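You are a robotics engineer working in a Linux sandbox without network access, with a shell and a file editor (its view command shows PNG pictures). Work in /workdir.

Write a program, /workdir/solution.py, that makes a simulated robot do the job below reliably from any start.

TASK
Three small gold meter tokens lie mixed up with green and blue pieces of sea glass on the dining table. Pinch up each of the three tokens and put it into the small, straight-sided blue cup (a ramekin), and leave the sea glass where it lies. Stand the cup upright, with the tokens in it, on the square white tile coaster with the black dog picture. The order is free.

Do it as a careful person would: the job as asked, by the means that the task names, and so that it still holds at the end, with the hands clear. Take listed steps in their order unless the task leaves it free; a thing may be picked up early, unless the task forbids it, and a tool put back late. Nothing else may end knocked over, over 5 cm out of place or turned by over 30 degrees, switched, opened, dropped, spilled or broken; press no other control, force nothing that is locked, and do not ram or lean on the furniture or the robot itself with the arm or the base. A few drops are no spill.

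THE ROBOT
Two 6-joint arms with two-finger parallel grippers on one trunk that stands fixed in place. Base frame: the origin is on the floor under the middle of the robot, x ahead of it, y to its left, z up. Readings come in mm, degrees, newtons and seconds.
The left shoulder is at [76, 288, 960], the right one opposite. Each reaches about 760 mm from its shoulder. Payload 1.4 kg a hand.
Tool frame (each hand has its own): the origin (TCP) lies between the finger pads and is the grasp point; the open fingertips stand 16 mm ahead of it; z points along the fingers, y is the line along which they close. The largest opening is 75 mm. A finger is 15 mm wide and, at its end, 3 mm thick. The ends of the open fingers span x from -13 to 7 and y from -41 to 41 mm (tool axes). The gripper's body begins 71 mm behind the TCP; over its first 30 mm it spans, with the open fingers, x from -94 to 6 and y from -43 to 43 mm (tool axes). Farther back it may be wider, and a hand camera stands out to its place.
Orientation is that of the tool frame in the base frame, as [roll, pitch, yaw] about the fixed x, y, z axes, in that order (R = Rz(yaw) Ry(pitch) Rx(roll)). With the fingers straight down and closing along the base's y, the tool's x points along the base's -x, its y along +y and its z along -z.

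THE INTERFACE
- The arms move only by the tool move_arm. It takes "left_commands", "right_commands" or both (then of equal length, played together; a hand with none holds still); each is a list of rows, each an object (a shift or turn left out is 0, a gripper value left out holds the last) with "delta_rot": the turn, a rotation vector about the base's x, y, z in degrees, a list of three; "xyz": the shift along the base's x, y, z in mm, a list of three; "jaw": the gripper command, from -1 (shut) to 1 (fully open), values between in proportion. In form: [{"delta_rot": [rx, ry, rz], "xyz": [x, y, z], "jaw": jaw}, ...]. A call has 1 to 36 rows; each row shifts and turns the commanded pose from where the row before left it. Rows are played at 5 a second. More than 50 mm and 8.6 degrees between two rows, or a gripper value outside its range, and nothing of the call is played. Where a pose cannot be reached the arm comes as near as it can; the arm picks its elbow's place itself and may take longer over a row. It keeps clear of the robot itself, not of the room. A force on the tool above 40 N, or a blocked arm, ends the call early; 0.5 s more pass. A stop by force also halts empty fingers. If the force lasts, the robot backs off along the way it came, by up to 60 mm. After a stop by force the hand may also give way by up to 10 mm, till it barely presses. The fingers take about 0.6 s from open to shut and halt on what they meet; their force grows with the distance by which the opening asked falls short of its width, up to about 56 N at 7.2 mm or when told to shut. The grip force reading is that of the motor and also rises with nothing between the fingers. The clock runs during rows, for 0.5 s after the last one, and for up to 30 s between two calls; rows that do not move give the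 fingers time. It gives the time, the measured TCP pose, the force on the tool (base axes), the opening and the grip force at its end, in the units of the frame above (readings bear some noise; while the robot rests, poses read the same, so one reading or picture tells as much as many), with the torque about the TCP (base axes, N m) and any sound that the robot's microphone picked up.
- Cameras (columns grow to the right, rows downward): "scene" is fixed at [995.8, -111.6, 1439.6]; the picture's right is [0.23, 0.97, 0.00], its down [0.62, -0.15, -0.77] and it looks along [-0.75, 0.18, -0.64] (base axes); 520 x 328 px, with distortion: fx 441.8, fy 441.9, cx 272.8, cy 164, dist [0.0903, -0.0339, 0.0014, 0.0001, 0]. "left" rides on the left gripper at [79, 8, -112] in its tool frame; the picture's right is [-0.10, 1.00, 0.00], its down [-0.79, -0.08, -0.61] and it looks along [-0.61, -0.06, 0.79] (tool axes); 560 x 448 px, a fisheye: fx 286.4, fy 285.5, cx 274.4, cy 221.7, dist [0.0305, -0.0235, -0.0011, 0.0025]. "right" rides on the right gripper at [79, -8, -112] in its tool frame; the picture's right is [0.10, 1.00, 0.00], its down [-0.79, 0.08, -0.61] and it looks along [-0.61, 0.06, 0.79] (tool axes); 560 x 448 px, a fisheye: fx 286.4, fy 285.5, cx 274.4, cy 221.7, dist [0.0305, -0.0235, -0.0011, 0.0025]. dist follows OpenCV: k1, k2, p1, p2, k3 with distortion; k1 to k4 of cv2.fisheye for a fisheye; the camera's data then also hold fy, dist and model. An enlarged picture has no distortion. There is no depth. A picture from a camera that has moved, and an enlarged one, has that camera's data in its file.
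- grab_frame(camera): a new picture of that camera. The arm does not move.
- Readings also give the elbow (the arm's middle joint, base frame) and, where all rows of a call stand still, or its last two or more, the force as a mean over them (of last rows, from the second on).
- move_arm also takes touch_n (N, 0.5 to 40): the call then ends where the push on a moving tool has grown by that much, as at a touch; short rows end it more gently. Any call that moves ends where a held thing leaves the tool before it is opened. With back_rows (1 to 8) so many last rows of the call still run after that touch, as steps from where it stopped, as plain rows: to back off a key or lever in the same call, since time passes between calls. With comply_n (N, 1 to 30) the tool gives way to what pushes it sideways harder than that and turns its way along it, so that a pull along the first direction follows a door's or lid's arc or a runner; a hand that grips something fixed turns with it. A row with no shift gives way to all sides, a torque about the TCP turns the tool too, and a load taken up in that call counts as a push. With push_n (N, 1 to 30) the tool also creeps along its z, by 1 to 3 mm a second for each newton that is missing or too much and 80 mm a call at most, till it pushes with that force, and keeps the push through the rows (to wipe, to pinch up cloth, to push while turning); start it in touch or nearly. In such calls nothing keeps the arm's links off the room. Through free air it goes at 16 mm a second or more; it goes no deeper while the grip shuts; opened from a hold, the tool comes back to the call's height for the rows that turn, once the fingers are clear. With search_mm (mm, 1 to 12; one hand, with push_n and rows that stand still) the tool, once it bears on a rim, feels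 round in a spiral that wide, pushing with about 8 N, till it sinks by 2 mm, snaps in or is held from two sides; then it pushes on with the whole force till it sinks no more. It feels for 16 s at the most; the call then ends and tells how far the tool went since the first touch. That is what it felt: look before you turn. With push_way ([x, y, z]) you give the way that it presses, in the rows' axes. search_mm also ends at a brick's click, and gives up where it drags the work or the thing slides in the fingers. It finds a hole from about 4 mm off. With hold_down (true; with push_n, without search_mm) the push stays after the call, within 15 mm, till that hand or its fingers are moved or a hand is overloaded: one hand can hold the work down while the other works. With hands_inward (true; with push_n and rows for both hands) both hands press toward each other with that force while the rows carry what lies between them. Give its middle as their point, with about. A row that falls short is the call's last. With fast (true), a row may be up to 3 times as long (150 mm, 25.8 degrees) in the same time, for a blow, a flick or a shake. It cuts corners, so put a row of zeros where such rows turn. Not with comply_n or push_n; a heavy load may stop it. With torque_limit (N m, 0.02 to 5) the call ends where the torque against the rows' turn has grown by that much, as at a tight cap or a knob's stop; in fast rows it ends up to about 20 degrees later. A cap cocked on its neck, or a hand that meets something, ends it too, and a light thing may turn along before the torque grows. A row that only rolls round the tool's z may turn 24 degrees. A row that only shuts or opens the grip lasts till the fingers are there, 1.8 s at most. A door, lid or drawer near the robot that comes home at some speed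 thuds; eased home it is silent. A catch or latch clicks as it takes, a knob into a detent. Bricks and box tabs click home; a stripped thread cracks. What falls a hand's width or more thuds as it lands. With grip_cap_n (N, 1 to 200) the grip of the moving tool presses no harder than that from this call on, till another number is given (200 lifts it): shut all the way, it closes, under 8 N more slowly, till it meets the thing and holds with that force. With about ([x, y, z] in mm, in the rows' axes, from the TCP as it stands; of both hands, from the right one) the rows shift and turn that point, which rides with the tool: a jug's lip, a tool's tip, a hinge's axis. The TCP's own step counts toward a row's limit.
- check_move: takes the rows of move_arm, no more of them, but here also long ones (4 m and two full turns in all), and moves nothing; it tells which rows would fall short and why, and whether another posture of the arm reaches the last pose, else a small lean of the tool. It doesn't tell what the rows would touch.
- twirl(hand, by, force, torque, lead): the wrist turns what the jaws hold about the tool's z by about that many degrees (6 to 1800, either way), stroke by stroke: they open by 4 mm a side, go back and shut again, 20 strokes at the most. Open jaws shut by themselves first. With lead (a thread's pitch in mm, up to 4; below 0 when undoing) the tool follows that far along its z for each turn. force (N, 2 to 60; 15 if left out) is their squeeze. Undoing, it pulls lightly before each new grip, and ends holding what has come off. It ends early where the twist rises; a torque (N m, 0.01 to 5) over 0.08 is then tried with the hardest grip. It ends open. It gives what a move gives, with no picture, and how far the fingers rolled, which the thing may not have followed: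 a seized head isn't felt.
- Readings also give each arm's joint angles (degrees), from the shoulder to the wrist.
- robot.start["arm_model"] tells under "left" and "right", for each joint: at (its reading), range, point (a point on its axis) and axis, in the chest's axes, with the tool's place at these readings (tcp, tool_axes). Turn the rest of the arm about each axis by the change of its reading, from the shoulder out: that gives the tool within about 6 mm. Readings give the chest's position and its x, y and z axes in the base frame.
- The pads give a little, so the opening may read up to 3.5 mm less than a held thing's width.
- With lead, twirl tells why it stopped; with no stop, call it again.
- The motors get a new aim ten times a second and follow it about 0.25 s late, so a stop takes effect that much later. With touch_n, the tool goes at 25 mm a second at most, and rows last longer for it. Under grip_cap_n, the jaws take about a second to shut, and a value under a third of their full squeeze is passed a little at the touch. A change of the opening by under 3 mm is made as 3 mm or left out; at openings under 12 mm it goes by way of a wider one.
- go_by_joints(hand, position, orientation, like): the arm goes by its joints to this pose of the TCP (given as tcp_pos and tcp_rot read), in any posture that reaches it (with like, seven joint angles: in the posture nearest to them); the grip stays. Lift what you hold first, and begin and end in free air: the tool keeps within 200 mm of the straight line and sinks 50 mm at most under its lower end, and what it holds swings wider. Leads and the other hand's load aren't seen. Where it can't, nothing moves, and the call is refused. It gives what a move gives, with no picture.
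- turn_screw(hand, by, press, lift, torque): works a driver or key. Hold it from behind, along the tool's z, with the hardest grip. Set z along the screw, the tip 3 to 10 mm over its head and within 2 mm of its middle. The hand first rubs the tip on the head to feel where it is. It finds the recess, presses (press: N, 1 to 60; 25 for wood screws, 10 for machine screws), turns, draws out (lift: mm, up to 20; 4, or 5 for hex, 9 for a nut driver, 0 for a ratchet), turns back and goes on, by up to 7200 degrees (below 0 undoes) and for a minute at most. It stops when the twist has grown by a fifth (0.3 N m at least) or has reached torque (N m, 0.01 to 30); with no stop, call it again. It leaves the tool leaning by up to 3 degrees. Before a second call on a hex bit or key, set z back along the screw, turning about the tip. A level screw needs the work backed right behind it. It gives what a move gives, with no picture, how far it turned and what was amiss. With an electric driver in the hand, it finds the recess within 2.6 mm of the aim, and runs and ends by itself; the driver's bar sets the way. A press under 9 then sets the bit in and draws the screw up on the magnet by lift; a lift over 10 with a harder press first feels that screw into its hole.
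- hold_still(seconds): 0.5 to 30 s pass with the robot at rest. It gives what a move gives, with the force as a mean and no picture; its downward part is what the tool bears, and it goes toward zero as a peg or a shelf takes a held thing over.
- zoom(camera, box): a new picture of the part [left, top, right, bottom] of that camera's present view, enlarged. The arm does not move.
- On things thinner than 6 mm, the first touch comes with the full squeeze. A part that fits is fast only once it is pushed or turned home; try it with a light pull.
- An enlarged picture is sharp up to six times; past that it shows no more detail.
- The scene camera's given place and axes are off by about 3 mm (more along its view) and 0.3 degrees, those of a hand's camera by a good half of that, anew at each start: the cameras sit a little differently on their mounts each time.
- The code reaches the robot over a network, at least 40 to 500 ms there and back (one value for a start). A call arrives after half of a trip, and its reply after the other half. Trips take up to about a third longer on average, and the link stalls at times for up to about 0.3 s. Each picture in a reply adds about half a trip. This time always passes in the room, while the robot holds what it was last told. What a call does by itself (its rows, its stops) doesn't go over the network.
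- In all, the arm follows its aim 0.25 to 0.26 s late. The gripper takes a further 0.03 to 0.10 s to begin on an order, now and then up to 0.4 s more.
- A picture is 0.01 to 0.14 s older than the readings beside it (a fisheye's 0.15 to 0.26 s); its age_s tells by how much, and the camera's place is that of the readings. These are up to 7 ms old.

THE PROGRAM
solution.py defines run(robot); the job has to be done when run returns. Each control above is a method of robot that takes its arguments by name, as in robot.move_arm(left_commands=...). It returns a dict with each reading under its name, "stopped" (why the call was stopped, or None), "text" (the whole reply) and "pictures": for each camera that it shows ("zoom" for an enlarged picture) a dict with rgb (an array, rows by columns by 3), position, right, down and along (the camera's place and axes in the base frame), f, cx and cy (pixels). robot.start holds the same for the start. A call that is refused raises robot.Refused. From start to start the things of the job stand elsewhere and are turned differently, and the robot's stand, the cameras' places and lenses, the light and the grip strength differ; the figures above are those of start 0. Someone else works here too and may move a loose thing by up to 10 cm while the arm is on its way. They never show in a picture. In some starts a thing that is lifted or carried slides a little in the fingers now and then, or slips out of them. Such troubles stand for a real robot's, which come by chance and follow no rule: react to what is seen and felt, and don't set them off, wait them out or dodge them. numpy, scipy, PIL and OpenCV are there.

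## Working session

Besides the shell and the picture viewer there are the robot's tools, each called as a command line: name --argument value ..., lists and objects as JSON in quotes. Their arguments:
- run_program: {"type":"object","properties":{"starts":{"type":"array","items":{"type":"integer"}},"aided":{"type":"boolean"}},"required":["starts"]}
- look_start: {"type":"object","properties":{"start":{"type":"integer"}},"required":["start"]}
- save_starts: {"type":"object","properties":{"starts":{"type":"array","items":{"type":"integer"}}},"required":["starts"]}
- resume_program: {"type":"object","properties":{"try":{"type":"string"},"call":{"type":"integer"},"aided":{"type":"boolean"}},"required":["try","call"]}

Start 0 reads:
time: 0.0
left_tcp_pos: [246.8, 115.9, 1028.5]
left_tcp_rot: [-179.8, -0.3, 180.0]
left_wrist_force: [-0.3, 0.8, -0.2]
left_torque: [-0.02, 0.0, 0.05]
left_width: 75.2
left_finger_force: 0.0
left_joint angles: [38.4, 6.1, 0.0, 87.2, 86.9, 89.7, 38.4]
left_elbow: [97.9, 269.9, 1222.8]
right_tcp_pos: [308.5, -127.8, 983.7]
right_tcp_rot: [-179.8, 0.2, -179.8]
right_wrist_force: [0.3, 0.6, 0.2]
right_torque: [0.01, 0.04, -0.03]
right_width: 75.2
right_finger_force: 0.0
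right_joint angles: [30.7, 14.8, 0.0, 87.0, 78.2, 90.3, 30.5]
right_elbow: [135.0, -255.0, 1215.0]
chest position: [-0.0, -0.1, 960.0]
chest axes: [[1.0, -0.0004, 0.0], [0.0004, 1.0, 0.0], [0.0, 0.0, 1.0]]
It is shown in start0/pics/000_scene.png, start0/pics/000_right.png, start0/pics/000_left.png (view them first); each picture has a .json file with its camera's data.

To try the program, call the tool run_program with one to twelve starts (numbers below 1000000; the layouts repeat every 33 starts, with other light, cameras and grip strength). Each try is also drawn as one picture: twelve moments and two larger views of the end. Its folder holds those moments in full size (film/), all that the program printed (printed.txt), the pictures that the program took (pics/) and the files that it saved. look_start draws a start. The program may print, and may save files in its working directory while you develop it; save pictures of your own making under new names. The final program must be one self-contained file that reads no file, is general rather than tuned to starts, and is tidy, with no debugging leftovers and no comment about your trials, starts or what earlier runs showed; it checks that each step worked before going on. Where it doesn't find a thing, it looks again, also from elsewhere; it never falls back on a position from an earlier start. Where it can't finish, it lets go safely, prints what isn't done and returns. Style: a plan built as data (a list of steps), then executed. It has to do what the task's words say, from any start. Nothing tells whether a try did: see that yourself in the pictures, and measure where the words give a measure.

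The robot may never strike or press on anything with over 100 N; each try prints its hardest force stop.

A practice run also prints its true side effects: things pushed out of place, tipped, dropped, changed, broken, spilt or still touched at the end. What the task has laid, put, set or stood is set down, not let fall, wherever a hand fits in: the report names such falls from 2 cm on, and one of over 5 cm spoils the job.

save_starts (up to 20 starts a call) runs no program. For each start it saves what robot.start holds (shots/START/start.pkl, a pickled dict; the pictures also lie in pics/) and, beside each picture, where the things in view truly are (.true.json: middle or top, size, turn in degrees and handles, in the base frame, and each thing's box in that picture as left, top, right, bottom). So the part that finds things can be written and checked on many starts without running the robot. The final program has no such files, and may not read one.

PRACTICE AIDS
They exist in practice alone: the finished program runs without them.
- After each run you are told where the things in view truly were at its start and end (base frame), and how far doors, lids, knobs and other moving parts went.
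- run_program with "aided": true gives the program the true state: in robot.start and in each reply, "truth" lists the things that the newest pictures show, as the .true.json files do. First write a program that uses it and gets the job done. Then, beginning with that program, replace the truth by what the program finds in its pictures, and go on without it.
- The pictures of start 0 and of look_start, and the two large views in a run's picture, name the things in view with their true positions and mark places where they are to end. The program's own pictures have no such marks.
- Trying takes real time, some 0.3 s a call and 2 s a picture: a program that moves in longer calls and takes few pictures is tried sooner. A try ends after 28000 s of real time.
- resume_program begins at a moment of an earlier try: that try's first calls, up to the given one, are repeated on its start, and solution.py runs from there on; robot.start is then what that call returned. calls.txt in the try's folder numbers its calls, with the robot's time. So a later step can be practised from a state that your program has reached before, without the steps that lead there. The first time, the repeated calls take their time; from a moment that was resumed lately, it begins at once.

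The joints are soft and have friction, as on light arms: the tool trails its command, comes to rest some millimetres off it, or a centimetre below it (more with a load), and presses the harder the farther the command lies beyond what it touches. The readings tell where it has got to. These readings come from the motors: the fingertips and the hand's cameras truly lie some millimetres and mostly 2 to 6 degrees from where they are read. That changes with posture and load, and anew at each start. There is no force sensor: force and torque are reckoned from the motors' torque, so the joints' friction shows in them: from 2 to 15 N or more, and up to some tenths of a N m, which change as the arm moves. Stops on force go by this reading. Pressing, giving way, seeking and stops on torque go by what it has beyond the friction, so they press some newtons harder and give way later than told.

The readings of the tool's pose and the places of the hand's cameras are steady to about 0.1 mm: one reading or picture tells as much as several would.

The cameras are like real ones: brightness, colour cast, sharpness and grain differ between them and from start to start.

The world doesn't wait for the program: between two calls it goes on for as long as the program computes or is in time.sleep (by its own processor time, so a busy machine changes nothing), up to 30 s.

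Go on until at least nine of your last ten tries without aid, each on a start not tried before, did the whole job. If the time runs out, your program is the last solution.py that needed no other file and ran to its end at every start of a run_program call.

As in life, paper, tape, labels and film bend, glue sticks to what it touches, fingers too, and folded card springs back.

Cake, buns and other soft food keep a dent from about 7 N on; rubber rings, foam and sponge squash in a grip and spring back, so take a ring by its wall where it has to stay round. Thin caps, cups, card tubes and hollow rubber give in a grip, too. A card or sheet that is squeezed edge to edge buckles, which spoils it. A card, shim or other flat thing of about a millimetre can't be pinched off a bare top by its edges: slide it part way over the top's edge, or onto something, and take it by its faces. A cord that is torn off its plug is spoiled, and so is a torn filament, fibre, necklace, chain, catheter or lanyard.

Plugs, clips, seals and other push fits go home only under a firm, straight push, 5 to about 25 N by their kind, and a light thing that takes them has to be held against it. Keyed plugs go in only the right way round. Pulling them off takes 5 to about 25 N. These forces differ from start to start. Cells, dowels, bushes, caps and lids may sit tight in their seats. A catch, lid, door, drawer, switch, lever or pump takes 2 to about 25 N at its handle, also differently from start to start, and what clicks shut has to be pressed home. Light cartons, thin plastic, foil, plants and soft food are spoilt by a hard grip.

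```bash
cd /workdir; ls -laR . | head -50; cat start0/pics/*.json; nproc; python3 -c "import cv2, scipy, numpy; print(cv2.__version__, scipy.__version__, numpy.__version__)"; pip list 2>/dev/null
```

```text
.:
total 16
drwxr-xr-x  4 agent agent 4096 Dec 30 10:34 .
drwxr-xr-x 22 root  root  4096 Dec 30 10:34 ..
drwxr-xr-x  2 agent agent 4096 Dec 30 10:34 pics
drwxr-xr-x  3 agent agent 4096 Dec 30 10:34 start0

./pics:
total 8
drwxr-xr-x 2 agent agent 4096 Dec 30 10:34 .
drwxr-xr-x 4 agent agent 4096 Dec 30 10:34 ..

./start0:
total 12
drwxr-xr-x 3 agent agent 4096 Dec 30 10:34 .
drwxr-xr-x 4 agent agent 4096 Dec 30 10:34 ..
drwxr-xr-x 2 agent agent 4096 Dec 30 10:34 pics

./start0/pics:
total 1052
drwxr-xr-x 2 agent agent   4096 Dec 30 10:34 .
drwxr-xr-x 3 agent agent   4096 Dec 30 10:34 ..
-rw-r--r-- 1 agent agent    275 Jan  1  1970 000_left.json
-rw-r--r-- 1 agent agent 360969 Jan  1  1970 000_left.png
-rw-r--r-- 1 agent agent    274 Jan  1  1970 000_right.json
-rw-r--r-- 1 agent agent 403234 Jan  1  1970 000_right.png
-rw-r--r-- 1 agent agent    274 Jan  1  1970 000_scene.json
-rw-r--r-- 1 agent agent 283330 Jan  1  1970 000_scene.png
{"position": [168.6, 124.5, 1141.0], "right": [0.0965, 0.9954, -0.0025], "down": [0.7907, -0.0751, 0.6077], "along": [0.6046, -0.0606, -0.7942], "f": 286.4, "cx": 274.4, "cy": 221.7, "fy": 285.5, "dist": [0.0305, -0.0235, -0.0011, 0.0025], "model": "fisheye", "age_s": 0.224}{"position": [230.2, -136.2, 1096.5], "right": [-0.1005, 0.9949, -0.0022], "down": [0.7846, 0.0806, 0.6148], "along": [0.6118, 0.0601, -0.7887], "f": 286.4, "cx": 274.4, "cy": 221.7, "fy": 285.5, "dist": [0.0305, -0.0235, -0.0011, 0.0025], "model": "fisheye", "age_s": 0.17}{"position": [995.8, -111.6, 1439.6], "right": [0.2347, 0.9721, 0.0], "down": [0.6226, -0.1503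, -0.7679], "along": [-0.7465, 0.1802, -0.6405], "f": 441.8, "cx": 272.8, "cy": 164.0, "fy": 441.9, "dist": [0.0903, -0.0339, 0.0014, 0.0001, 0], "model": "radial", "age_s": 0.018}2
4.12.0 1.16.1 2.3.5
```

View /workdir/start0/pics/000_scene.png

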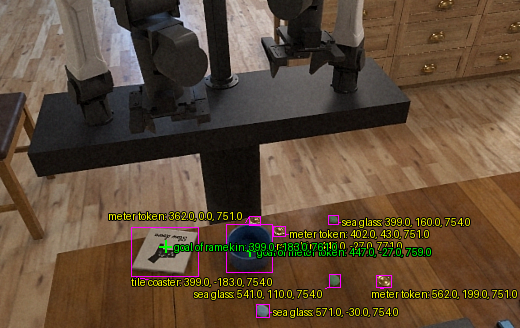

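View /workdir/start0/pics/000_right.png

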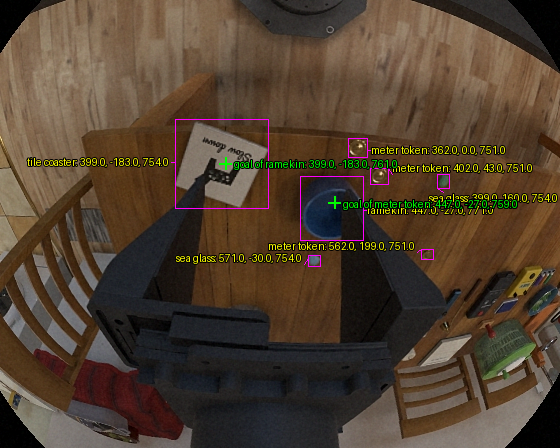

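View /workdir/start0/pics/000_left.png

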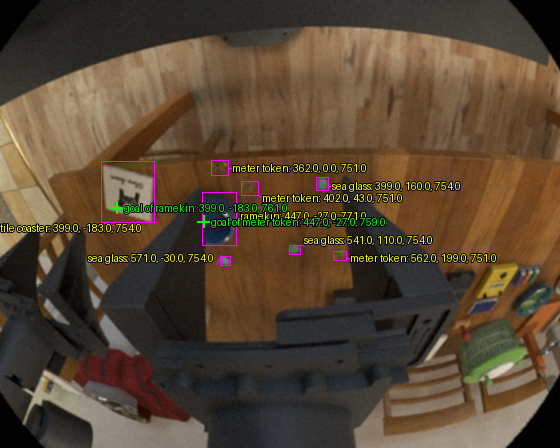

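save_starts --starts '[0,1,2,3,4,5,6,7,8,9,10,11,12,13,14,15,16,17,18,19]'

```text
shots/0: start.pkl, pics/000_scene.true.json, pics/000_right.true.json, pics/000_left.true.json
shots/1: start.pkl, pics/000_scene.true.json, pics/000_right.true.json, pics/000_left.true.json
shots/2: start.pkl, pics/000_scene.true.json, pics/000_right.true.json, pics/000_left.true.json
shots/3: start.pkl, pics/000_scene.true.json, pics/000_right.true.json, pics/000_left.true.json
shots/4: start.pkl, pics/000_scene.true.json, pics/000_right.true.json, pics/000_left.true.json
shots/5: start.pkl, pics/000_scene.true.json, pics/000_right.true.json, pics/000_left.true.json
shots/6: start.pkl, pics/000_scene.true.json, pics/000_right.true.json, pics/000_left.true.json
shots/7: start.pkl, pics/000_scene.true.json, pics/000_right.true.json, pics/000_left.true.json
shots/8: start.pkl, pics/000_scene.true.json, pics/000_right.true.json, pics/000_left.true.json
shots/9: start.pkl, pics/000_scene.true.json, pics/000_right.true.json, pics/000_left.true.json
shots/10: start.pkl, pics/000_scene.true.json, pics/000_right.true.json, pics/000_left.true.json
shots/11: start.pkl, pics/000_scene.true.json, pics/000_right.true.json, pics/000_left.true.json
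shots/12: start.pkl, pics/000_scene.true.json, pics/000_right.true.json, pics/000_left.true.json
shots/13: start.pkl, pics/000_scene.true.json, pics/000_right.true.json, pics/000_left.true.json
shots/14: start.pkl, pics/000_scene.true.json, pics/000_right.true.json, pics/000_left.true.json
shots/15: start.pkl, pics/000_scene.true.json, pics/000_right.true.json, pics/000_left.true.json
shots/16: start.pkl, pics/000_scene.true.json, pics/000_right.true.json, pics/000_left.true.json
shots/17: start.pkl, pics/000_scene.true.json, pics/000_right.true.json, pics/000_left.true.json
shots/18: start.pkl, pics/000_scene.true.json, pics/000_right.true.json, pics/000_left.true.json
shots/19: start.pkl, pics/000_scene.true.json, pics/000_right.true.json, pics/000_left.true.json
```

```bash
cd /workdir; ls -R shots | head -40; cat shots/0/pics/*scene.true.json
```

```text
shots:
0
1
10
11
12
13
14
15
16
17
18
19
2
3
4
5
6
7
8
9

shots/0:
pics
start.pkl

shots/0/pics:
000_left.json
000_left.png
000_left.true.json
000_right.json
000_right.png
000_right.true.json
000_scene.json
000_scene.png
000_scene.true.json

shots/1:
pics
start.pkl
{"time_s": 0.0, "things": [{"name": "meter token", "centre": [362.0, 0.0, 751.0], "size": [25.0, 24.0, 3.0], "yaw": -75.0, "tilt": 0, "foot_top_z": [750.0, 753.0], "box": [249, 216, 260, 225]}, {"name": "ramekin", "centre": [447.0, -27.0, 771.0], "size": [86.0, 82.0, 42.0], "yaw": 63.0, "tilt": 0, "foot_top_z": [750.0, 792.0], "box": [226, 224, 272, 272]}, {"name": "meter token", "centre": [402.0, 43.0, 751.0], "size": [25.0, 24.0, 3.0], "yaw": 176.0, "tilt": 0, "foot_top_z": [750.0, 753.0], "box": [273, 226, 285, 236]}, {"name": "meter token", "centre": [562.0, 199.0, 751.0], "size": [25.0, 24.0, 3.0], "yaw": -146.0, "tilt": 0, "foot_top_z": [750.0, 753.0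], "box": [376, 275, 391, 287]}, {"name": "tile coaster", "centre": [399.0, -183.0, 754.0], "size": [100.0, 100.0, 8.0], "yaw": -111.0, "tilt": 0, "foot_top_z": [750.0, 758.0], "box": [131, 227, 198, 276]}, {"name": "sea glass", "centre": [399.0, 160.0, 754.0], "size": [23.0, 18.0, 7.0], "yaw": 180.0, "tilt": 0, "foot_top_z": [750.0, 757.0], "box": [328, 215, 338, 224]}, {"name": "sea glass", "centre": [571.0, -30.0, 754.0], "size": [25.0, 21.0, 7.0], "yaw": 180.0, "tilt": 0, "foot_top_z": [750.0, 757.0], "box": [256, 304, 269, 317]}, {"name": "sea glass", "centre": [541.0, 110.0, 754.0], "size": [25.0, 21.0, 7.0], "yaw": 180.0, "tilt": 0, "foot_top_z": [750.0, 757.0], "box": [329, 274, 340, 287]}]}
```

save_starts --starts '[20,21,22,23,24,25,26,27,28,29,30,31,32]'

```text
shots/20: start.pkl, pics/000_scene.true.json, pics/000_right.true.json, pics/000_left.true.json
shots/21: start.pkl, pics/000_scene.true.json, pics/000_right.true.json, pics/000_left.true.json
shots/22: start.pkl, pics/000_scene.true.json, pics/000_right.true.json, pics/000_left.true.json
shots/23: start.pkl, pics/000_scene.true.json, pics/000_right.true.json, pics/000_left.true.json
shots/24: start.pkl, pics/000_scene.true.json, pics/000_right.true.json, pics/000_left.true.json
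shots/25: start.pkl, pics/000_scene.true.json, pics/000_right.true.json, pics/000_left.true.json
shots/26: start.pkl, pics/000_scene.true.json, pics/000_right.true.json, pics/000_left.true.json
shots/27: start.pkl, pics/000_scene.true.json, pics/000_right.true.json, pics/000_left.true.json
shots/28: start.pkl, pics/000_scene.true.json, pics/000_right.true.json, pics/000_left.true.json
shots/29: start.pkl, pics/000_scene.true.json, pics/000_right.true.json, pics/000_left.true.json
shots/30: start.pkl, pics/000_scene.true.json, pics/000_right.true.json, pics/000_left.true.json
shots/31: start.pkl, pics/000_scene.true.json, pics/000_right.true.json, pics/000_left.true.json
shots/32: start.pkl, pics/000_scene.true.json, pics/000_right.true.json, pics/000_left.true.json
```

```bash
cd /workdir; cat > /tmp/a.py <<'E'
import pickle, json, numpy as np
s=pickle.load(open('shots/0/start.pkl','rb'))
for k,v in s.items():
    if k=='pictures':
        for c,p in v.items(): print(c,{a:(b.shape if hasattr(b,'shape') and b.ndim==3 else b) for a,b in p.items()})
    else: print(k,':',v)
E
python3 /tmp/a.py
```

```text
stopped : None
text : time: 0.0
left_tcp_pos: [246.8, 115.9, 1028.5]
left_tcp_rot: [-179.8, -0.3, 180.0]
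left_wrist_force: [-0.3, 0.8, -0.2]
left_torque: [-0.02, 0.0, 0.05]
left_width: 75.2
left_finger_force: 0.0
left_joint angles: [38.4, 6.1, 0.0, 87.2, 86.9, 89.7, 38.4]
left_elbow: [97.9, 269.9, 1222.8]
right_tcp_pos: [308.5, -127.8, 983.7]
right_tcp_rot: [-179.8, 0.2, -179.8]
right_wrist_force: [0.3, 0.6, 0.2]
right_torque: [0.01, 0.04, -0.03]
right_width: 75.2
right_finger_force: 0.0
right_joint angles: [30.7, 14.8, 0.0, 87.0, 78.2, 90.3, 30.5]
right_elbow: [135.0, -255.0, 1215.0]
chest position: [-0.0, -0.1, 960.0]
chest axes: [[1.0, -0.0004, 0.0], [0.0004, 1.0, 0.0], [0.0, 0.0, 1.0]]
time : 0.0
left_tcp_pos : [246.8, 115.9, 1028.5]
left_tcp_rot : [-179.8, -0.3, 180.0]
left_wrist_force : [-0.3, 0.8, -0.2]
left_torque : [-0.02, 0.0, 0.05]
left_width : 75.2
left_finger_force : 0.0
left_joint angles : [38.4, 6.1, 0.0, 87.2, 86.9, 89.7, 38.4]
left_elbow : [97.9, 269.9, 1222.8]
right_tcp_pos : [308.5, -127.8, 983.7]
right_tcp_rot : [-179.8, 0.2, -179.8]
right_wrist_force : [0.3, 0.6, 0.2]
right_torque : [0.01, 0.04, -0.03]
right_width : 75.2
right_finger_force : 0.0
right_joint angles : [30.7, 14.8, 0.0, 87.0, 78.2, 90.3, 30.5]
right_elbow : [135.0, -255.0, 1215.0]
chest position : [-0.0, -0.1, 960.0]
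chest axes : [[1.0, -0.0004, 0.0], [0.0004, 1.0, 0.0], [0.0, 0.0, 1.0]]
scene {'position': array([ 995.8, -111.6, 1439.6]), 'right': array([0.2347, 0.9721, 0.    ]), 'down': array([ 0.6226, -0.1503, -0.7679]), 'along': array([-0.7465,  0.1802, -0.6405]), 'f': 441.8, 'cx': 272.8, 'cy': 164.0, 'fy': 441.9, 'dist': array([ 0.0903, -0.0339,  0.0014,  0.0001,  0.    ]), 'model': 'radial', 'age_s': 0.018, 'rgb': (328, 520, 3)}
right {'position': array([ 230.2, -136.2, 1096.5]), 'right': array([-0.1005,  0.9949, -0.0022]), 'down': array([0.7846, 0.0806, 0.6148]), 'along': array([ 0.6118,  0.0601, -0.7887]), 'f': 286.4, 'cx': 274.4, 'cy': 221.7, 'fy': 285.5, 'dist': array([ 0.0305, -0.0235, -0.0011,  0.0025]), 'model': 'fisheye', 'age_s': 0.17, 'rgb': (448, 560, 3)}
left {'position': array([ 168.6,  124.5, 1141. ]), 'right': array([ 0.0965,  0.9954, -0.0025]), 'down': array([ 0.7907, -0.0751,  0.6077]), 'along': array([ 0.6046, -0.0606, -0.7942]), 'f': 286.4, 'cx': 274.4, 'cy': 221.7, 'fy': 285.5, 'dist': array([ 0.0305, -0.0235, -0.0011,  0.0025]), 'model': 'fisheye', 'age_s': 0.224, 'rgb': (448, 560, 3)}
arm_model : {'left': {'at': [38.39, 6.07, 0.0, 87.19, 86.9, 89.67, 38.44], 'range': [[-148.0, 173.0], [-88.0, 118.0], [0.0, 0.0], [2.0, 175.0], [-88.0, 88.0], [2.0, 178.0], [-118.0, 118.0]], 'point': [[60.0, 300.0, -40.9], [75.7, 287.6, 0.0], [75.7, 287.6, 0.0], [97.5, 270.2, 262.5], [291.9, 116.2, 308.5], [322.7, 91.8, 234.4], [291.6, 116.3, 199.2]], 'axis': [[0.0, 0.0, -1.0], [0.621, 0.7838, 0.0], [0.0, 0.0, 0.0], [0.621, 0.7838, 0.0], [0.621, 0.7838, 0.0], [0.7838, -0.621, -0.0028], [0.0058, 0.0028, 1.0]], 'slides': [False, False, False, False, False, False, False], 'tcp': [246.8, 115.9, 68.5], 'tool_axes': [[-1.0, -0.0009, 0.0058], [-0.0009, 1.0, -0.0028], [-0.0058, -0.0028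, -1.0]]}, 'right': {'at': [30.69, 14.76, 0.0, 86.98, 78.16, 90.26, 30.5], 'range': [[-148.0, 173.0], [-88.0, 118.0], [0.0, 0.0], [2.0, 175.0], [-88.0, 88.0], [2.0, 178.0], [-118.0, 118.0]], 'point': [[60.0, -300.0, -40.9], [77.2, -289.8, 0.0], [77.2, -289.8, 0.0], [135.0, -255.4, 255.3], [351.8, -126.8, 264.2], [385.9, -106.6, 190.2], [352.1, -126.8, 154.9]], 'axis': [[0.0, 0.0, 1.0], [-0.5104, 0.8599, 0.0], [0.0, 0.0, 0.0], [-0.5104, 0.8599, 0.0], [-0.5104, 0.8599, 0.0], [-0.8599, -0.5104, -0.0016], [0.0038, -0.0031, -1.0]], 'slides': [False, False, False, False, False, False, False], 'tcp': [308.6, -127.4, 23.7], 'tool_axes': [[-1.0, -0.0034, -0.0037], [-0.0034, 1.0, -0.0031], [0.0038, -0.0031, -1.0]]}}
```

```bash
cd /workdir; cat > /tmp/a.py <<'E'
import pickle, json, numpy as np
from PIL import Image
for i in range(33):
    s=pickle.load(open(f'shots/{i}/start.pkl','rb'))
    th={}
    for c in ['scene','left','right']:
        for t in json.load(open(f'shots/{i}/pics/000_{c}.true.json'))['things']:
            th.setdefault((t['name'],tuple(t['centre'])),[t,''])[1]+=c[0]
    print(i,'L',s['left_tcp_pos'],'R',s['right_tcp_pos'],'scene',s['pictures']['scene']['position'],s['pictures']['scene']['rgb'].shape, s['chest position'])
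    for k,(t,c) in sorted(th.items()):
        print('    ',t['name'],t['centre'],t['size'],t['yaw'],t['foot_top_z'],c)
E
python3 /tmp/a.py | head -330
```

```text
0 L [246.8, 115.9, 1028.5] R [308.5, -127.8, 983.7] scene [ 995.8 -111.6 1439.6] (328, 520, 3) [-0.0, -0.1, 960.0]
     meter token [362.0, 0.0, 751.0] [25.0, 24.0, 3.0] -75.0 [750.0, 753.0] slr
     meter token [402.0, 43.0, 751.0] [25.0, 24.0, 3.0] 176.0 [750.0, 753.0] slr
     meter token [562.0, 199.0, 751.0] [25.0, 24.0, 3.0] -146.0 [750.0, 753.0] slr
     ramekin [447.0, -27.0, 771.0] [86.0, 82.0, 42.0] 63.0 [750.0, 792.0] slr
     sea glass [399.0, 160.0, 754.0] [23.0, 18.0, 7.0] 180.0 [750.0, 757.0] slr
     sea glass [541.0, 110.0, 754.0] [25.0, 21.0, 7.0] 180.0 [750.0, 757.0] slr
     sea glass [571.0, -30.0, 754.0] [25.0, 21.0, 7.0] 180.0 [750.0, 757.0] slr
     tile coaster [399.0, -183.0, 754.0] [100.0, 100.0, 8.0] -111.0 [750.0, 758.0] slr
1 L [308.9, 125.2, 984.0] R [250.7, -476.3, 985.8] scene [1281.9 -368.  1738. ] (328, 520, 3) [-0.1, -0.2, 960.0]
     meter token [397.0, 118.0, 751.0] [25.0, 24.0, 3.0] -160.0 [750.0, 753.0] slr
     meter token [480.0, -145.0, 751.0] [25.0, 24.0, 3.0] 174.0 [750.0, 753.0] slr
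     meter token [540.0, 215.0, 751.0] [25.0, 24.0, 3.0] -118.0 [750.0, 753.0] slr
     ramekin [422.0, -60.0, 771.0] [86.0, 82.0, 42.0] -28.0 [750.0, 792.0] slr
     sea glass [399.0, 160.0, 754.0] [23.0, 18.0, 7.0] 180.0 [750.0, 757.0] slr
     sea glass [541.0, 110.0, 754.0] [25.0, 21.0, 7.0] 180.0 [750.0, 757.0] slr
     sea glass [571.0, -30.0, 754.0] [25.0, 21.0, 7.0] 180.0 [750.0, 757.0] slr
     tile coaster [411.0, -244.0, 754.0] [100.0, 100.0, 8.0] -26.0 [750.0, 758.0] slr
2 L [267.3, 50.5, 1006.7] R [318.7, -232.6, 983.5] scene [ 913.5   21.6 1361.9] (328, 520, 3) [0.0, -0.3, 960.0]
     candle lid [700.0, -200.0, 852.0] [98.0, 98.0, 20.0] 180.0 [842.0, 862.0] slr
     jar candle [700.0, -200.0, 800.0] [92.0, 92.0, 100.0] 180.0 [750.0, 850.0] slr
     meter token [314.0, -62.0, 751.0] [25.0, 24.0, 3.0] 127.0 [750.0, 753.0] slr
     meter token [320.0, -15.0, 751.0] [25.0, 24.0, 3.0] 177.0 [750.0, 753.0] slr
     meter token [497.0, -16.0, 751.0] [25.0, 24.0, 3.0] 94.0 [750.0, 753.0] slr
     ramekin [390.0, -47.0, 771.0] [86.0, 82.0, 42.0] 119.0 [750.0, 792.0] slr
     sea glass [349.0, 110.0, 754.0] [23.0, 18.0, 7.0] 180.0 [750.0, 757.0] slr
     sea glass [491.0, 60.0, 754.0] [25.0, 21.0, 7.0] 180.0 [750.0, 757.0] slr
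     sea glass [521.0, -80.0, 754.0] [25.0, 21.0, 7.0] 180.0 [750.0, 757.0] slr
     tile coaster [371.0, -289.0, 754.0] [100.0, 100.0, 8.0] 15.0 [750.0, 758.0] slr
3 L [316.5, 105.9, 984.7] R [309.8, -126.2, 983.6] scene [1303.1   45.6 1489.1] (328, 520, 3) [0.0, 0.1, 960.1]
     meter token [371.0, 6.0, 751.0] [25.0, 24.0, 3.0] -121.0 [750.0, 753.0] slr
     meter token [474.0, 160.0, 751.0] [25.0, 24.0, 3.0] 119.0 [750.0, 753.0] slr
     meter token [521.0, 71.0, 751.0] [25.0, 24.0, 3.0] 149.0 [750.0, 753.0] slr
     ramekin [478.0, -12.0, 771.0] [86.0, 82.0, 42.0] -16.0 [750.0, 792.0] slr
     sea glass [399.0, 160.0, 754.0] [23.0, 18.0, 7.0] 180.0 [750.0, 757.0] slr
     sea glass [541.0, 110.0, 754.0] [25.0, 21.0, 7.0] 180.0 [750.0, 757.0] slr
     sea glass [571.0, -30.0, 754.0] [25.0, 21.0, 7.0] 180.0 [750.0, 757.0] slr
     tile coaster [417.0, -173.0, 754.0] [100.0, 100.0, 8.0] 61.0 [750.0, 758.0] slr
4 L [265.8, 66.0, 983.9] R [293.4, -159.3, 983.3] scene [ 964.8 -148.6 1407.4] (328, 520, 3) [-0.0, -0.1, 960.0]
     meter token [317.0, -43.0, 751.0] [25.0, 24.0, 3.0] 151.0 [750.0, 753.0] slr
     meter token [319.0, 46.0, 751.0] [25.0, 24.0, 3.0] 129.0 [750.0, 753.0] slr
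     meter token [541.0, 118.0, 751.0] [25.0, 24.0, 3.0] -61.0 [750.0, 753.0] slr
     ramekin [416.0, -54.0, 771.0] [86.0, 82.0, 42.0] -170.0 [750.0, 792.0] slr
     sea glass [349.0, 110.0, 754.0] [23.0, 18.0, 7.0] 180.0 [750.0, 757.0] slr
     sea glass [491.0, 60.0, 754.0] [25.0, 21.0, 7.0] 180.0 [750.0, 757.0] slr
     sea glass [521.0, -80.0, 754.0] [25.0, 21.0, 7.0] 180.0 [750.0, 757.0] slr
     tile coaster [384.0, -179.0, 754.0] [100.0, 100.0, 8.0] -107.0 [750.0, 758.0] slr
5 L [264.5, 71.6, 983.8] R [288.8, -166.5, 983.4] scene [ 914.6  181.7 1401.7] (328, 520, 3) [-0.0, 0.0, 960.0]
     meter token [362.0, -51.0, 751.0] [25.0, 24.0, 3.0] -122.0 [750.0, 753.0] slr
     meter token [372.0, 202.0, 751.0] [25.0, 24.0, 3.0] 139.0 [750.0, 753.0] slr
     meter token [409.0, -125.0, 751.0] [25.0, 24.0, 3.0] -76.0 [750.0, 753.0] slr
     ramekin [466.0, -12.0, 771.0] [86.0, 82.0, 42.0] 81.0 [750.0, 792.0] slr
     sea glass [399.0, 160.0, 754.0] [23.0, 18.0, 7.0] 180.0 [750.0, 757.0] slr
     sea glass [541.0, 110.0, 754.0] [25.0, 21.0, 7.0] 180.0 [750.0, 757.0] slr
     sea glass [571.0, -30.0, 754.0] [25.0, 21.0, 7.0] 180.0 [750.0, 757.0] slr
     tile coaster [412.0, -275.0, 754.0] [100.0, 100.0, 8.0] -3.0 [750.0, 758.0] slr
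6 L [265.1, 66.7, 984.2] R [313.7, -240.6, 983.2] scene [ 680.5 -647.2 1430.6] (328, 520, 3) [0.1, -0.1, 959.8]
     meter token [423.0, -136.0, 751.0] [25.0, 24.0, 3.0] 37.0 [750.0, 753.0] slr
     meter token [458.0, -184.0, 751.0] [25.0, 24.0, 3.0] 49.0 [750.0, 753.0] slr
     meter token [577.0, 155.0, 751.0] [25.0, 24.0, 3.0] -16.0 [750.0, 753.0] slr
     ramekin [468.0, -37.0, 771.0] [86.0, 82.0, 42.0] -43.0 [750.0, 792.0] slr
     sea glass [449.0, 110.0, 754.0] [23.0, 18.0, 7.0] 180.0 [750.0, 757.0] slr
     sea glass [591.0, 60.0, 754.0] [25.0, 21.0, 7.0] 180.0 [750.0, 757.0] slr
     sea glass [621.0, -80.0, 754.0] [25.0, 21.0, 7.0] 180.0 [750.0, 757.0] slr
     tile coaster [443.0, -288.0, 754.0] [100.0, 100.0, 8.0] 178.0 [750.0, 758.0] slr
7 L [262.2, 77.0, 983.9] R [248.6, -477.9, 981.7] scene [1072.9 -137.1 1391.7] (328, 520, 3) [0.1, -0.2, 960.0]
     meter token [372.0, 44.0, 751.0] [25.0, 24.0, 3.0] -74.0 [750.0, 753.0] slr
     meter token [422.0, -117.0, 751.0] [25.0, 24.0, 3.0] -10.0 [750.0, 753.0] slr
     meter token [539.0, 112.0, 751.0] [25.0, 24.0, 3.0] -35.0 [750.0, 753.0] slr
     ramekin [475.0, -29.0, 771.0] [86.0, 82.0, 42.0] -140.0 [750.0, 792.0] slr
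     sea glass [399.0, 210.0, 754.0] [23.0, 18.0, 7.0] 180.0 [750.0, 757.0] slr
     sea glass [541.0, 160.0, 754.0] [25.0, 21.0, 7.0] 180.0 [750.0, 757.0] slr
     sea glass [571.0, 20.0, 754.0] [25.0, 21.0, 7.0] 180.0 [750.0, 757.0] slr
     tile coaster [462.0, -202.0, 754.0] [100.0, 100.0, 8.0] -172.0 [750.0, 758.0] slr
8 L [254.9, 100.2, 1015.8] R [297.0, -149.6, 1003.7] scene [ 872.2  272.3 1362.5] (328, 520, 3) [0.1, 0.2, 959.9]
     meter token [385.0, -154.0, 751.0] [25.0, 24.0, 3.0] -83.0 [750.0, 753.0] slr
     meter token [438.0, 102.0, 751.0] [25.0, 24.0, 3.0] -106.0 [750.0, 753.0] slr
     meter token [469.0, 141.0, 751.0] [25.0, 24.0, 3.0] 135.0 [750.0, 753.0] slr
     ramekin [463.0, 1.0, 771.0] [86.0, 82.0, 42.0] -98.0 [750.0, 792.0] slr
     sea glass [399.0, 160.0, 754.0] [23.0, 18.0, 7.0] 180.0 [750.0, 757.0] slr
     sea glass [541.0, 110.0, 754.0] [25.0, 21.0, 7.0] 180.0 [750.0, 757.0] slr
     sea glass [571.0, -30.0, 754.0] [25.0, 21.0, 7.0] 180.0 [750.0, 757.0] slr
     tile coaster [465.0, -132.0, 754.0] [100.0, 100.0, 8.0] 175.0 [750.0, 758.0] slr
9 L [312.0, 114.2, 983.9] R [309.1, -123.6, 984.1] scene [ 977.6   90.6 1345.1] (328, 520, 3) [-0.1, -0.1, 960.0]
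     battery charger [680.0, 242.0, 765.0] [120.0, 95.0, 30.0] -180.0 [750.0, 780.0] slr
     candle lid [700.0, -150.0, 852.0] [98.0, 98.0, 20.0] 180.0 [842.0, 862.0] slr
     jar candle [700.0, -150.0, 800.0] [92.0, 92.0, 100.0] 180.0 [750.0, 850.0] slr
     meter token [330.0, 14.0, 751.0] [25.0, 24.0, 3.0] 77.0 [750.0, 753.0] slr
     meter token [333.0, 69.0, 751.0] [25.0, 24.0, 3.0] -180.0 [750.0, 753.0] slr
     meter token [466.0, 165.0, 751.0] [25.0, 24.0, 3.0] -75.0 [750.0, 753.0] slr
     ramekin [421.0, -85.0, 771.0] [86.0, 82.0, 42.0] -21.0 [750.0, 792.0] slr
     sea glass [349.0, 160.0, 754.0] [23.0, 18.0, 7.0] 180.0 [750.0, 757.0] slr
     sea glass [491.0, 110.0, 754.0] [25.0, 21.0, 7.0] 180.0 [750.0, 757.0] slr
     sea glass [521.0, -30.0, 754.0] [25.0, 21.0, 7.0] 180.0 [750.0, 757.0] slr
     tile coaster [373.0, -267.0, 754.0] [100.0, 100.0, 8.0] 133.0 [750.0, 758.0] slr
10 L [260.9, 76.7, 983.8] R [277.1, -185.7, 1025.0] scene [ 765.8 -254.1 1487.4] (328, 520, 3) [0.0, 0.0, 959.9]
     meter token [382.0, 32.0, 751.0] [25.0, 24.0, 3.0] -90.0 [750.0, 753.0] slr
     meter token [399.0, -27.0, 751.0] [25.0, 24.0, 3.0] 42.0 [750.0, 753.0] slr
     meter token [449.0, 36.0, 751.0] [25.0, 24.0, 3.0] -123.0 [750.0, 753.0] slr
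     ramekin [488.0, -59.0, 771.0] [86.0, 82.0, 42.0] -19.0 [750.0, 792.0] slr
     sea glass [399.0, 110.0, 754.0] [23.0, 18.0, 7.0] 180.0 [750.0, 757.0] slr
     sea glass [541.0, 60.0, 754.0] [25.0, 21.0, 7.0] 180.0 [750.0, 757.0] slr
     sea glass [571.0, -80.0, 754.0] [25.0, 21.0, 7.0] 180.0 [750.0, 757.0] slr
     tile coaster [422.0, -203.0, 754.0] [100.0, 100.0, 8.0] 8.0 [750.0, 758.0] slr
11 L [336.8, 207.6, 983.1] R [264.7, -69.2, 1008.8] scene [1381.5  -42.  1559.4] (328, 520, 3) [-0.3, -0.2, 960.0]
     meter token [506.0, 14.0, 751.0] [25.0, 24.0, 3.0] 89.0 [750.0, 753.0] slr
     meter token [540.0, 211.0, 751.0] [25.0, 24.0, 3.0] -77.0 [750.0, 753.0] slr
     meter token [558.0, 159.0, 751.0] [25.0, 24.0, 3.0] 34.0 [750.0, 753.0] slr
     ramekin [559.0, 88.0, 771.0] [86.0, 82.0, 42.0] -85.0 [750.0, 792.0] slr
     sea glass [499.0, 160.0, 754.0] [23.0, 18.0, 7.0] -180.0 [750.0, 757.0] slr
     sea glass [641.0, 111.0, 754.0] [25.0, 21.0, 7.0] -180.0 [750.0, 757.0] slr
     tile coaster [536.0, -207.0, 754.0] [100.0, 100.0, 8.0] 45.0 [750.0, 758.0] slr
12 L [264.1, 72.7, 983.8] R [304.2, -136.4, 984.6] scene [ 857.  -273.8 1412.1] (328, 520, 3) [0.1, 0.0, 960.1]
     meter token [371.0, -7.0, 751.0] [25.0, 24.0, 3.0] 154.0 [750.0, 753.0] slr
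     meter token [449.0, 122.0, 751.0] [25.0, 24.0, 3.0] -103.0 [750.0, 753.0] slr
     meter token [491.0, 32.0, 751.0] [25.0, 24.0, 3.0] -101.0 [750.0, 753.0] slr
     ramekin [480.0, -40.0, 771.0] [86.0, 82.0, 42.0] 180.0 [750.0, 792.0] slr
     sea glass [399.0, 110.0, 754.0] [23.0, 18.0, 7.0] 180.0 [750.0, 757.0] slr
     sea glass [541.0, 60.0, 754.0] [25.0, 21.0, 7.0] 180.0 [750.0, 757.0] slr
     sea glass [571.0, -80.0, 754.0] [25.0, 21.0, 7.0] 180.0 [750.0, 757.0] slr
     tile coaster [445.0, -176.0, 754.0] [100.0, 100.0, 8.0] -109.0 [750.0, 758.0] slr
13 L [287.5, 420.5, 981.8] R [336.3, -259.3, 983.8] scene [ 336.6  559.7 1638.5] (328, 520, 3) [-0.0, -0.1, 959.9]
     meter token [415.0, 0.0, 751.0] [25.0, 24.0, 3.0] -79.0 [750.0, 753.0] slr
     meter token [424.0, 56.0, 751.0] [25.0, 24.0, 3.0] -118.0 [750.0, 753.0] slr
     meter token [435.0, -48.0, 751.0] [25.0, 24.0, 3.0] 38.0 [750.0, 753.0] slr
     ramekin [518.0, -125.0, 771.0] [86.0, 82.0, 42.0] 70.0 [750.0, 792.0] slr
     sea glass [449.0, 110.0, 754.0] [23.0, 18.0, 7.0] 180.0 [750.0, 757.0] slr
     sea glass [621.0, -80.0, 754.0] [25.0, 21.0, 7.0] 180.0 [750.0, 757.0] slr
     tile coaster [489.0, -293.0, 754.0] [100.0, 100.0, 8.0] -43.0 [750.0, 758.0] slr
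14 L [287.5, 168.2, 983.4] R [317.5, -101.9, 984.3] scene [ 983.8 -144.3 1426. ] (328, 520, 3) [0.1, 0.2, 960.1]
     meter token [422.0, -18.0, 751.0] [25.0, 24.0, 3.0] 14.0 [750.0, 753.0] slr
     meter token [503.0, 159.0, 751.0] [25.0, 24.0, 3.0] -175.0 [750.0, 753.0] slr
     meter token [510.0, 195.0, 751.0] [25.0, 24.0, 3.0] -1.0 [750.0, 753.0] slr
     ramekin [515.0, 1.0, 771.0] [86.0, 82.0, 42.0] 1.0 [750.0, 792.0] slr
     sea glass [449.0, 160.0, 754.0] [23.0, 18.0, 7.0] 180.0 [750.0, 757.0] slr
     sea glass [591.0, 110.0, 754.0] [25.0, 21.0, 7.0] 180.0 [750.0, 757.0] slr
     sea glass [621.0, -30.0, 754.0] [25.0, 21.0, 7.0] 180.0 [750.0, 757.0] slr
     tile coaster [497.0, -211.0, 754.0] [100.0, 100.0, 8.0] -52.0 [750.0, 758.0] slr
15 L [302.4, 143.2, 983.5] R [264.9, -70.1, 983.8] scene [ 994.1   83.1 1375.3] (328, 520, 3) [0.0, 0.0, 959.9]
     meter token [432.0, 81.0, 751.0] [25.0, 24.0, 3.0] -16.0 [750.0, 753.0] slr
     meter token [441.0, 36.0, 751.0] [25.0, 24.0, 3.0] 46.0 [750.0, 753.0] slr
     meter token [443.0, 272.0, 751.0] [25.0, 24.0, 3.0] 144.0 [750.0, 753.0] slr
     ramekin [550.0, 44.0, 771.0] [86.0, 82.0, 42.0] 85.0 [750.0, 792.0] slr
     sea glass [449.0, 210.0, 754.0] [23.0, 18.0, 7.0] 180.0 [750.0, 757.0] slr
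     sea glass [591.0, 160.0, 754.0] [25.0, 21.0, 7.0] 180.0 [750.0, 757.0] slr
     sea glass [621.0, 20.0, 754.0] [25.0, 21.0, 7.0] 180.0 [750.0, 757.0] slr
     tile coaster [512.0, -96.0, 754.0] [100.0, 100.0, 8.0] -80.0 [750.0, 758.0] slr
16 L [303.5, 135.7, 984.1] R [298.7, -150.7, 1017.5] scene [ 674.3 -403.1 1506.3] (328, 520, 3) [-0.1, -0.0, 960.1]
     meter token [420.0, -13.0, 751.0] [25.0, 24.0, 3.0] -61.0 [750.0, 753.0] slr
     meter token [455.0, 95.0, 751.0] [25.0, 24.0, 3.0] 61.0 [750.0, 753.0] slr
     meter token [538.0, 88.0, 751.0] [25.0, 24.0, 3.0] 7.0 [750.0, 753.0] slr
     ramekin [506.0, 19.0, 771.0] [86.0, 82.0, 42.0] 0.0 [750.0, 792.0] slr
     sea glass [449.0, 160.0, 754.0] [23.0, 18.0, 7.0] 180.0 [750.0, 757.0] slr
     sea glass [591.0, 110.0, 754.0] [25.0, 21.0, 7.0] 180.0 [750.0, 757.0] slr
     sea glass [621.0, -30.0, 754.0] [25.0, 21.0, 7.0] 180.0 [750.0, 757.0] slr
     tile coaster [450.0, -138.0, 754.0] [100.0, 100.0, 8.0] -116.0 [750.0, 758.0] slr
17 L [316.6, 107.1, 984.1] R [290.3, -165.6, 983.7] scene [ 639.6  741.9 1574.3] (328, 520, 3) [-0.0, 0.0, 960.0]
     meter token [416.0, -75.0, 751.0] [25.0, 24.0, 3.0] -12.0 [750.0, 753.0] slr
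     meter token [476.0, 34.0, 751.0] [25.0, 24.0, 3.0] 12.0 [750.0, 753.0] slr
     meter token [515.0, 32.0, 751.0] [25.0, 24.0, 3.0] -54.0 [750.0, 753.0] slr
     ramekin [516.0, -46.0, 771.0] [86.0, 82.0, 42.0] -12.0 [750.0, 792.0] slr
     sea glass [449.0, 110.0, 754.0] [23.0, 18.0, 7.0] -180.0 [750.0, 757.0] slr
     sea glass [591.0, 61.0, 754.0] [25.0, 21.0, 7.0] -180.0 [750.0, 757.0] slr
     sea glass [621.0, -80.0, 754.0] [25.0, 21.0, 7.0] -180.0 [750.0, 757.0] slr
     tile coaster [480.0, -224.0, 754.0] [100.0, 100.0, 8.0] 129.0 [750.0, 758.0] slr
18 L [262.9, 70.0, 983.9] R [300.2, -143.1, 983.5] scene [ 810.4 -106.4 1527.1] (328, 520, 3) [0.0, 0.3, 960.1]
     candle lid [700.0, -150.0, 852.0] [98.0, 98.0, 20.0] 180.0 [842.0, 862.0] slr
     jar candle [700.0, -150.0, 800.0] [92.0, 92.0, 100.0] 180.0 [750.0, 850.0] slr
     meter token [318.0, 26.0, 751.0] [25.0, 24.0, 3.0] 31.0 [750.0, 753.0] slr
     meter token [436.0, 122.0, 751.0] [25.0, 24.0, 3.0] 28.0 [750.0, 753.0] slr
     meter token [473.0, 30.0, 751.0] [25.0, 24.0, 3.0] -154.0 [750.0, 753.0] slr
     ramekin [380.0, -104.0, 771.0] [86.0, 82.0, 42.0] -18.0 [750.0, 792.0] slr
     sea glass [349.0, 160.0, 754.0] [23.0, 18.0, 7.0] 180.0 [750.0, 757.0] slr
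     sea glass [491.0, 110.0, 754.0] [25.0, 21.0, 7.0] 180.0 [750.0, 757.0] slr
     sea glass [521.0, -30.0, 754.0] [25.0, 21.0, 7.0] 180.0 [750.0, 757.0] slr
     tile coaster [402.0, -271.0, 754.0] [100.0, 100.0, 8.0] -118.0 [750.0, 758.0] slr
19 L [294.5, 157.0, 984.4] R [308.9, -127.5, 984.0] scene [ 926.8  -73.6 1536. ] (328, 520, 3) [-0.1, -0.0, 960.1]
     meter token [419.0, 72.0, 751.0] [25.0, 24.0, 3.0] 169.0 [750.0, 753.0] slr
     meter token [530.0, 153.0, 751.0] [25.0, 24.0, 3.0] 128.0 [750.0, 753.0] slr
     meter token [595.0, 165.0, 751.0] [25.0, 24.0, 3.0] -85.0 [750.0, 753.0] slr
     ramekin [501.0, -18.0, 771.0] [86.0, 82.0, 42.0] -78.0 [750.0, 792.0] slr
     sea glass [449.0, 160.0, 754.0] [23.0, 18.0, 7.0] 180.0 [750.0, 757.0] slr
     sea glass [591.0, 110.0, 754.0] [25.0, 21.0, 7.0] 180.0 [750.0, 757.0] slr
     sea glass [621.0, -30.0, 754.0] [25.0, 21.0, 7.0] 180.0 [750.0, 757.0] slr
     tile coaster [457.0, -174.0, 754.0] [100.0, 100.0, 8.0] 53.0 [750.0, 758.0] slr
20 L [259.6, 86.5, 1026.1] R [288.6, -169.3, 1021.4] scene [1356.    33.9 1498. ] (328, 520, 3) [0.1, -0.0, 960.1]
     meter token [449.0, 44.0, 751.0] [25.0, 24.0, 3.0] 174.0 [750.0, 753.0] slr
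     meter token [509.0, 83.0, 751.0] [25.0, 24.0, 3.0] 42.0 [750.0, 753.0] slr
     meter token [561.0, -55.0, 751.0] [25.0, 24.0, 3.0] 120.0 [750.0, 753.0] slr
     ramekin [465.0, -67.0, 771.0] [86.0, 82.0, 42.0] 81.0 [750.0, 792.0] slr
     sea glass [449.0, 110.0, 754.0] [23.0, 18.0, 7.0] 180.0 [750.0, 757.0] slr
     sea glass [591.0, 60.0, 754.0] [25.0, 21.0, 7.0] 180.0 [750.0, 757.0] slr
     sea glass [621.0, -80.0, 754.0] [25.0, 21.0, 7.0] 180.0 [750.0, 757.0] slr
     tile coaster [474.0, -322.0, 754.0] [100.0, 100.0, 8.0] -32.0 [750.0, 758.0] slr
21 L [261.4, 82.5, 1013.5] R [303.3, -135.2, 983.7] scene [ 969.3    3.7 1401.3] (328, 520, 3) [-0.1, -0.0, 960.1]
     meter token [411.0, -56.0, 751.0] [25.0, 24.0, 3.0] 114.0 [750.0, 753.0] slr
     meter token [413.0, 52.0, 751.0] [25.0, 24.0, 3.0] 124.0 [750.0, 753.0] slr
     meter token [549.0, 83.0, 751.0] [25.0, 24.0, 3.0] -102.0 [750.0, 753.0] slr
     ramekin [517.0, -8.0, 771.0] [86.0, 82.0, 42.0] 171.0 [750.0, 792.0] slr
     sea glass [449.0, 160.0, 754.0] [23.0, 18.0, 7.0] 180.0 [750.0, 757.0] slr
     sea glass [591.0, 110.0, 754.0] [25.0, 21.0, 7.0] 180.0 [750.0, 757.0] slr
     sea glass [621.0, -30.0, 754.0] [25.0, 21.0, 7.0] 180.0 [750.0, 757.0] slr
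     tile coaster [486.0, -163.0, 754.0] [100.0, 100.0, 8.0] 164.0 [750.0, 758.0] slr
22 L [254.6, 97.1, 1026.8] R [286.1, -174.0, 1029.5] scene [1058.3 -205.5 1770.1] (328, 520, 3) [-0.0, -0.1, 960.1]
     meter token [414.0, 25.0, 751.0] [25.0, 24.0, 3.0] 60.0 [750.0, 753.0] slr
     meter token [453.0, -32.0, 751.0] [25.0, 24.0, 3.0] 117.0 [750.0, 753.0] slr
     meter token [542.0, 39.0, 751.0] [25.0, 24.0, 3.0] -4.0 [750.0, 753.0] slr
     ramekin [530.0, -40.0, 771.0] [86.0, 82.0, 42.0] 180.0 [750.0, 792.0] slr
     sea glass [449.0, 110.0, 754.0] [23.0, 18.0, 7.0] 180.0 [750.0, 757.0] slr
     sea glass [591.0, 60.0, 754.0] [25.0, 21.0, 7.0] 180.0 [750.0, 757.0] slr
     sea glass [621.0, -80.0, 754.0] [25.0, 21.0, 7.0] 180.0 [750.0, 757.0] slr
     tile coaster [476.0, -172.0, 754.0] [100.0, 100.0, 8.0] 130.0 [750.0, 758.0] slr
23 L [261.9, 79.2, 1010.9] R [310.4, -122.4, 984.2] scene [ 913.4  272.2 1350.7] (328, 520, 3) [-0.0, -0.1, 960.1]Traceback (most recent call last):
  File "/tmp/a.py", line 11, in <module>
    print('    ',t['name'],t['centre'],t['size'],t['yaw'],t['foot_top_z'],c)
                                       ~^^^^^^^^
KeyError: 'size'
```

```bash
cd /workdir; cat > /tmp/b.py <<'E'
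import pickle, json, numpy as np
from PIL import Image
import cv2
for name,rng in [('a',range(0,12)),('b',range(12,24)),('c',range(24,33))]:
    ims=[]
    for i in rng:
        s=pickle.load(open(f'shots/{i}/start.pkl','rb'))
        im=s['pictures']['scene']['rgb'].copy()
        im=cv2.resize(im,(520,328))
        cv2.putText(im,str(i),(5,20),0,0.7,(255,255,0),2)
        ims.append(im)
    while len(ims)%3: ims.append(ims[0]*0)
    Image.fromarray(np.vstack([np.hstack(ims[k:k+3]) for k in range(0,len(ims),3)])).save(f'/tmp/scene_{name}.png')
E
python3 /tmp/b.py
```

```text
(no output)
```

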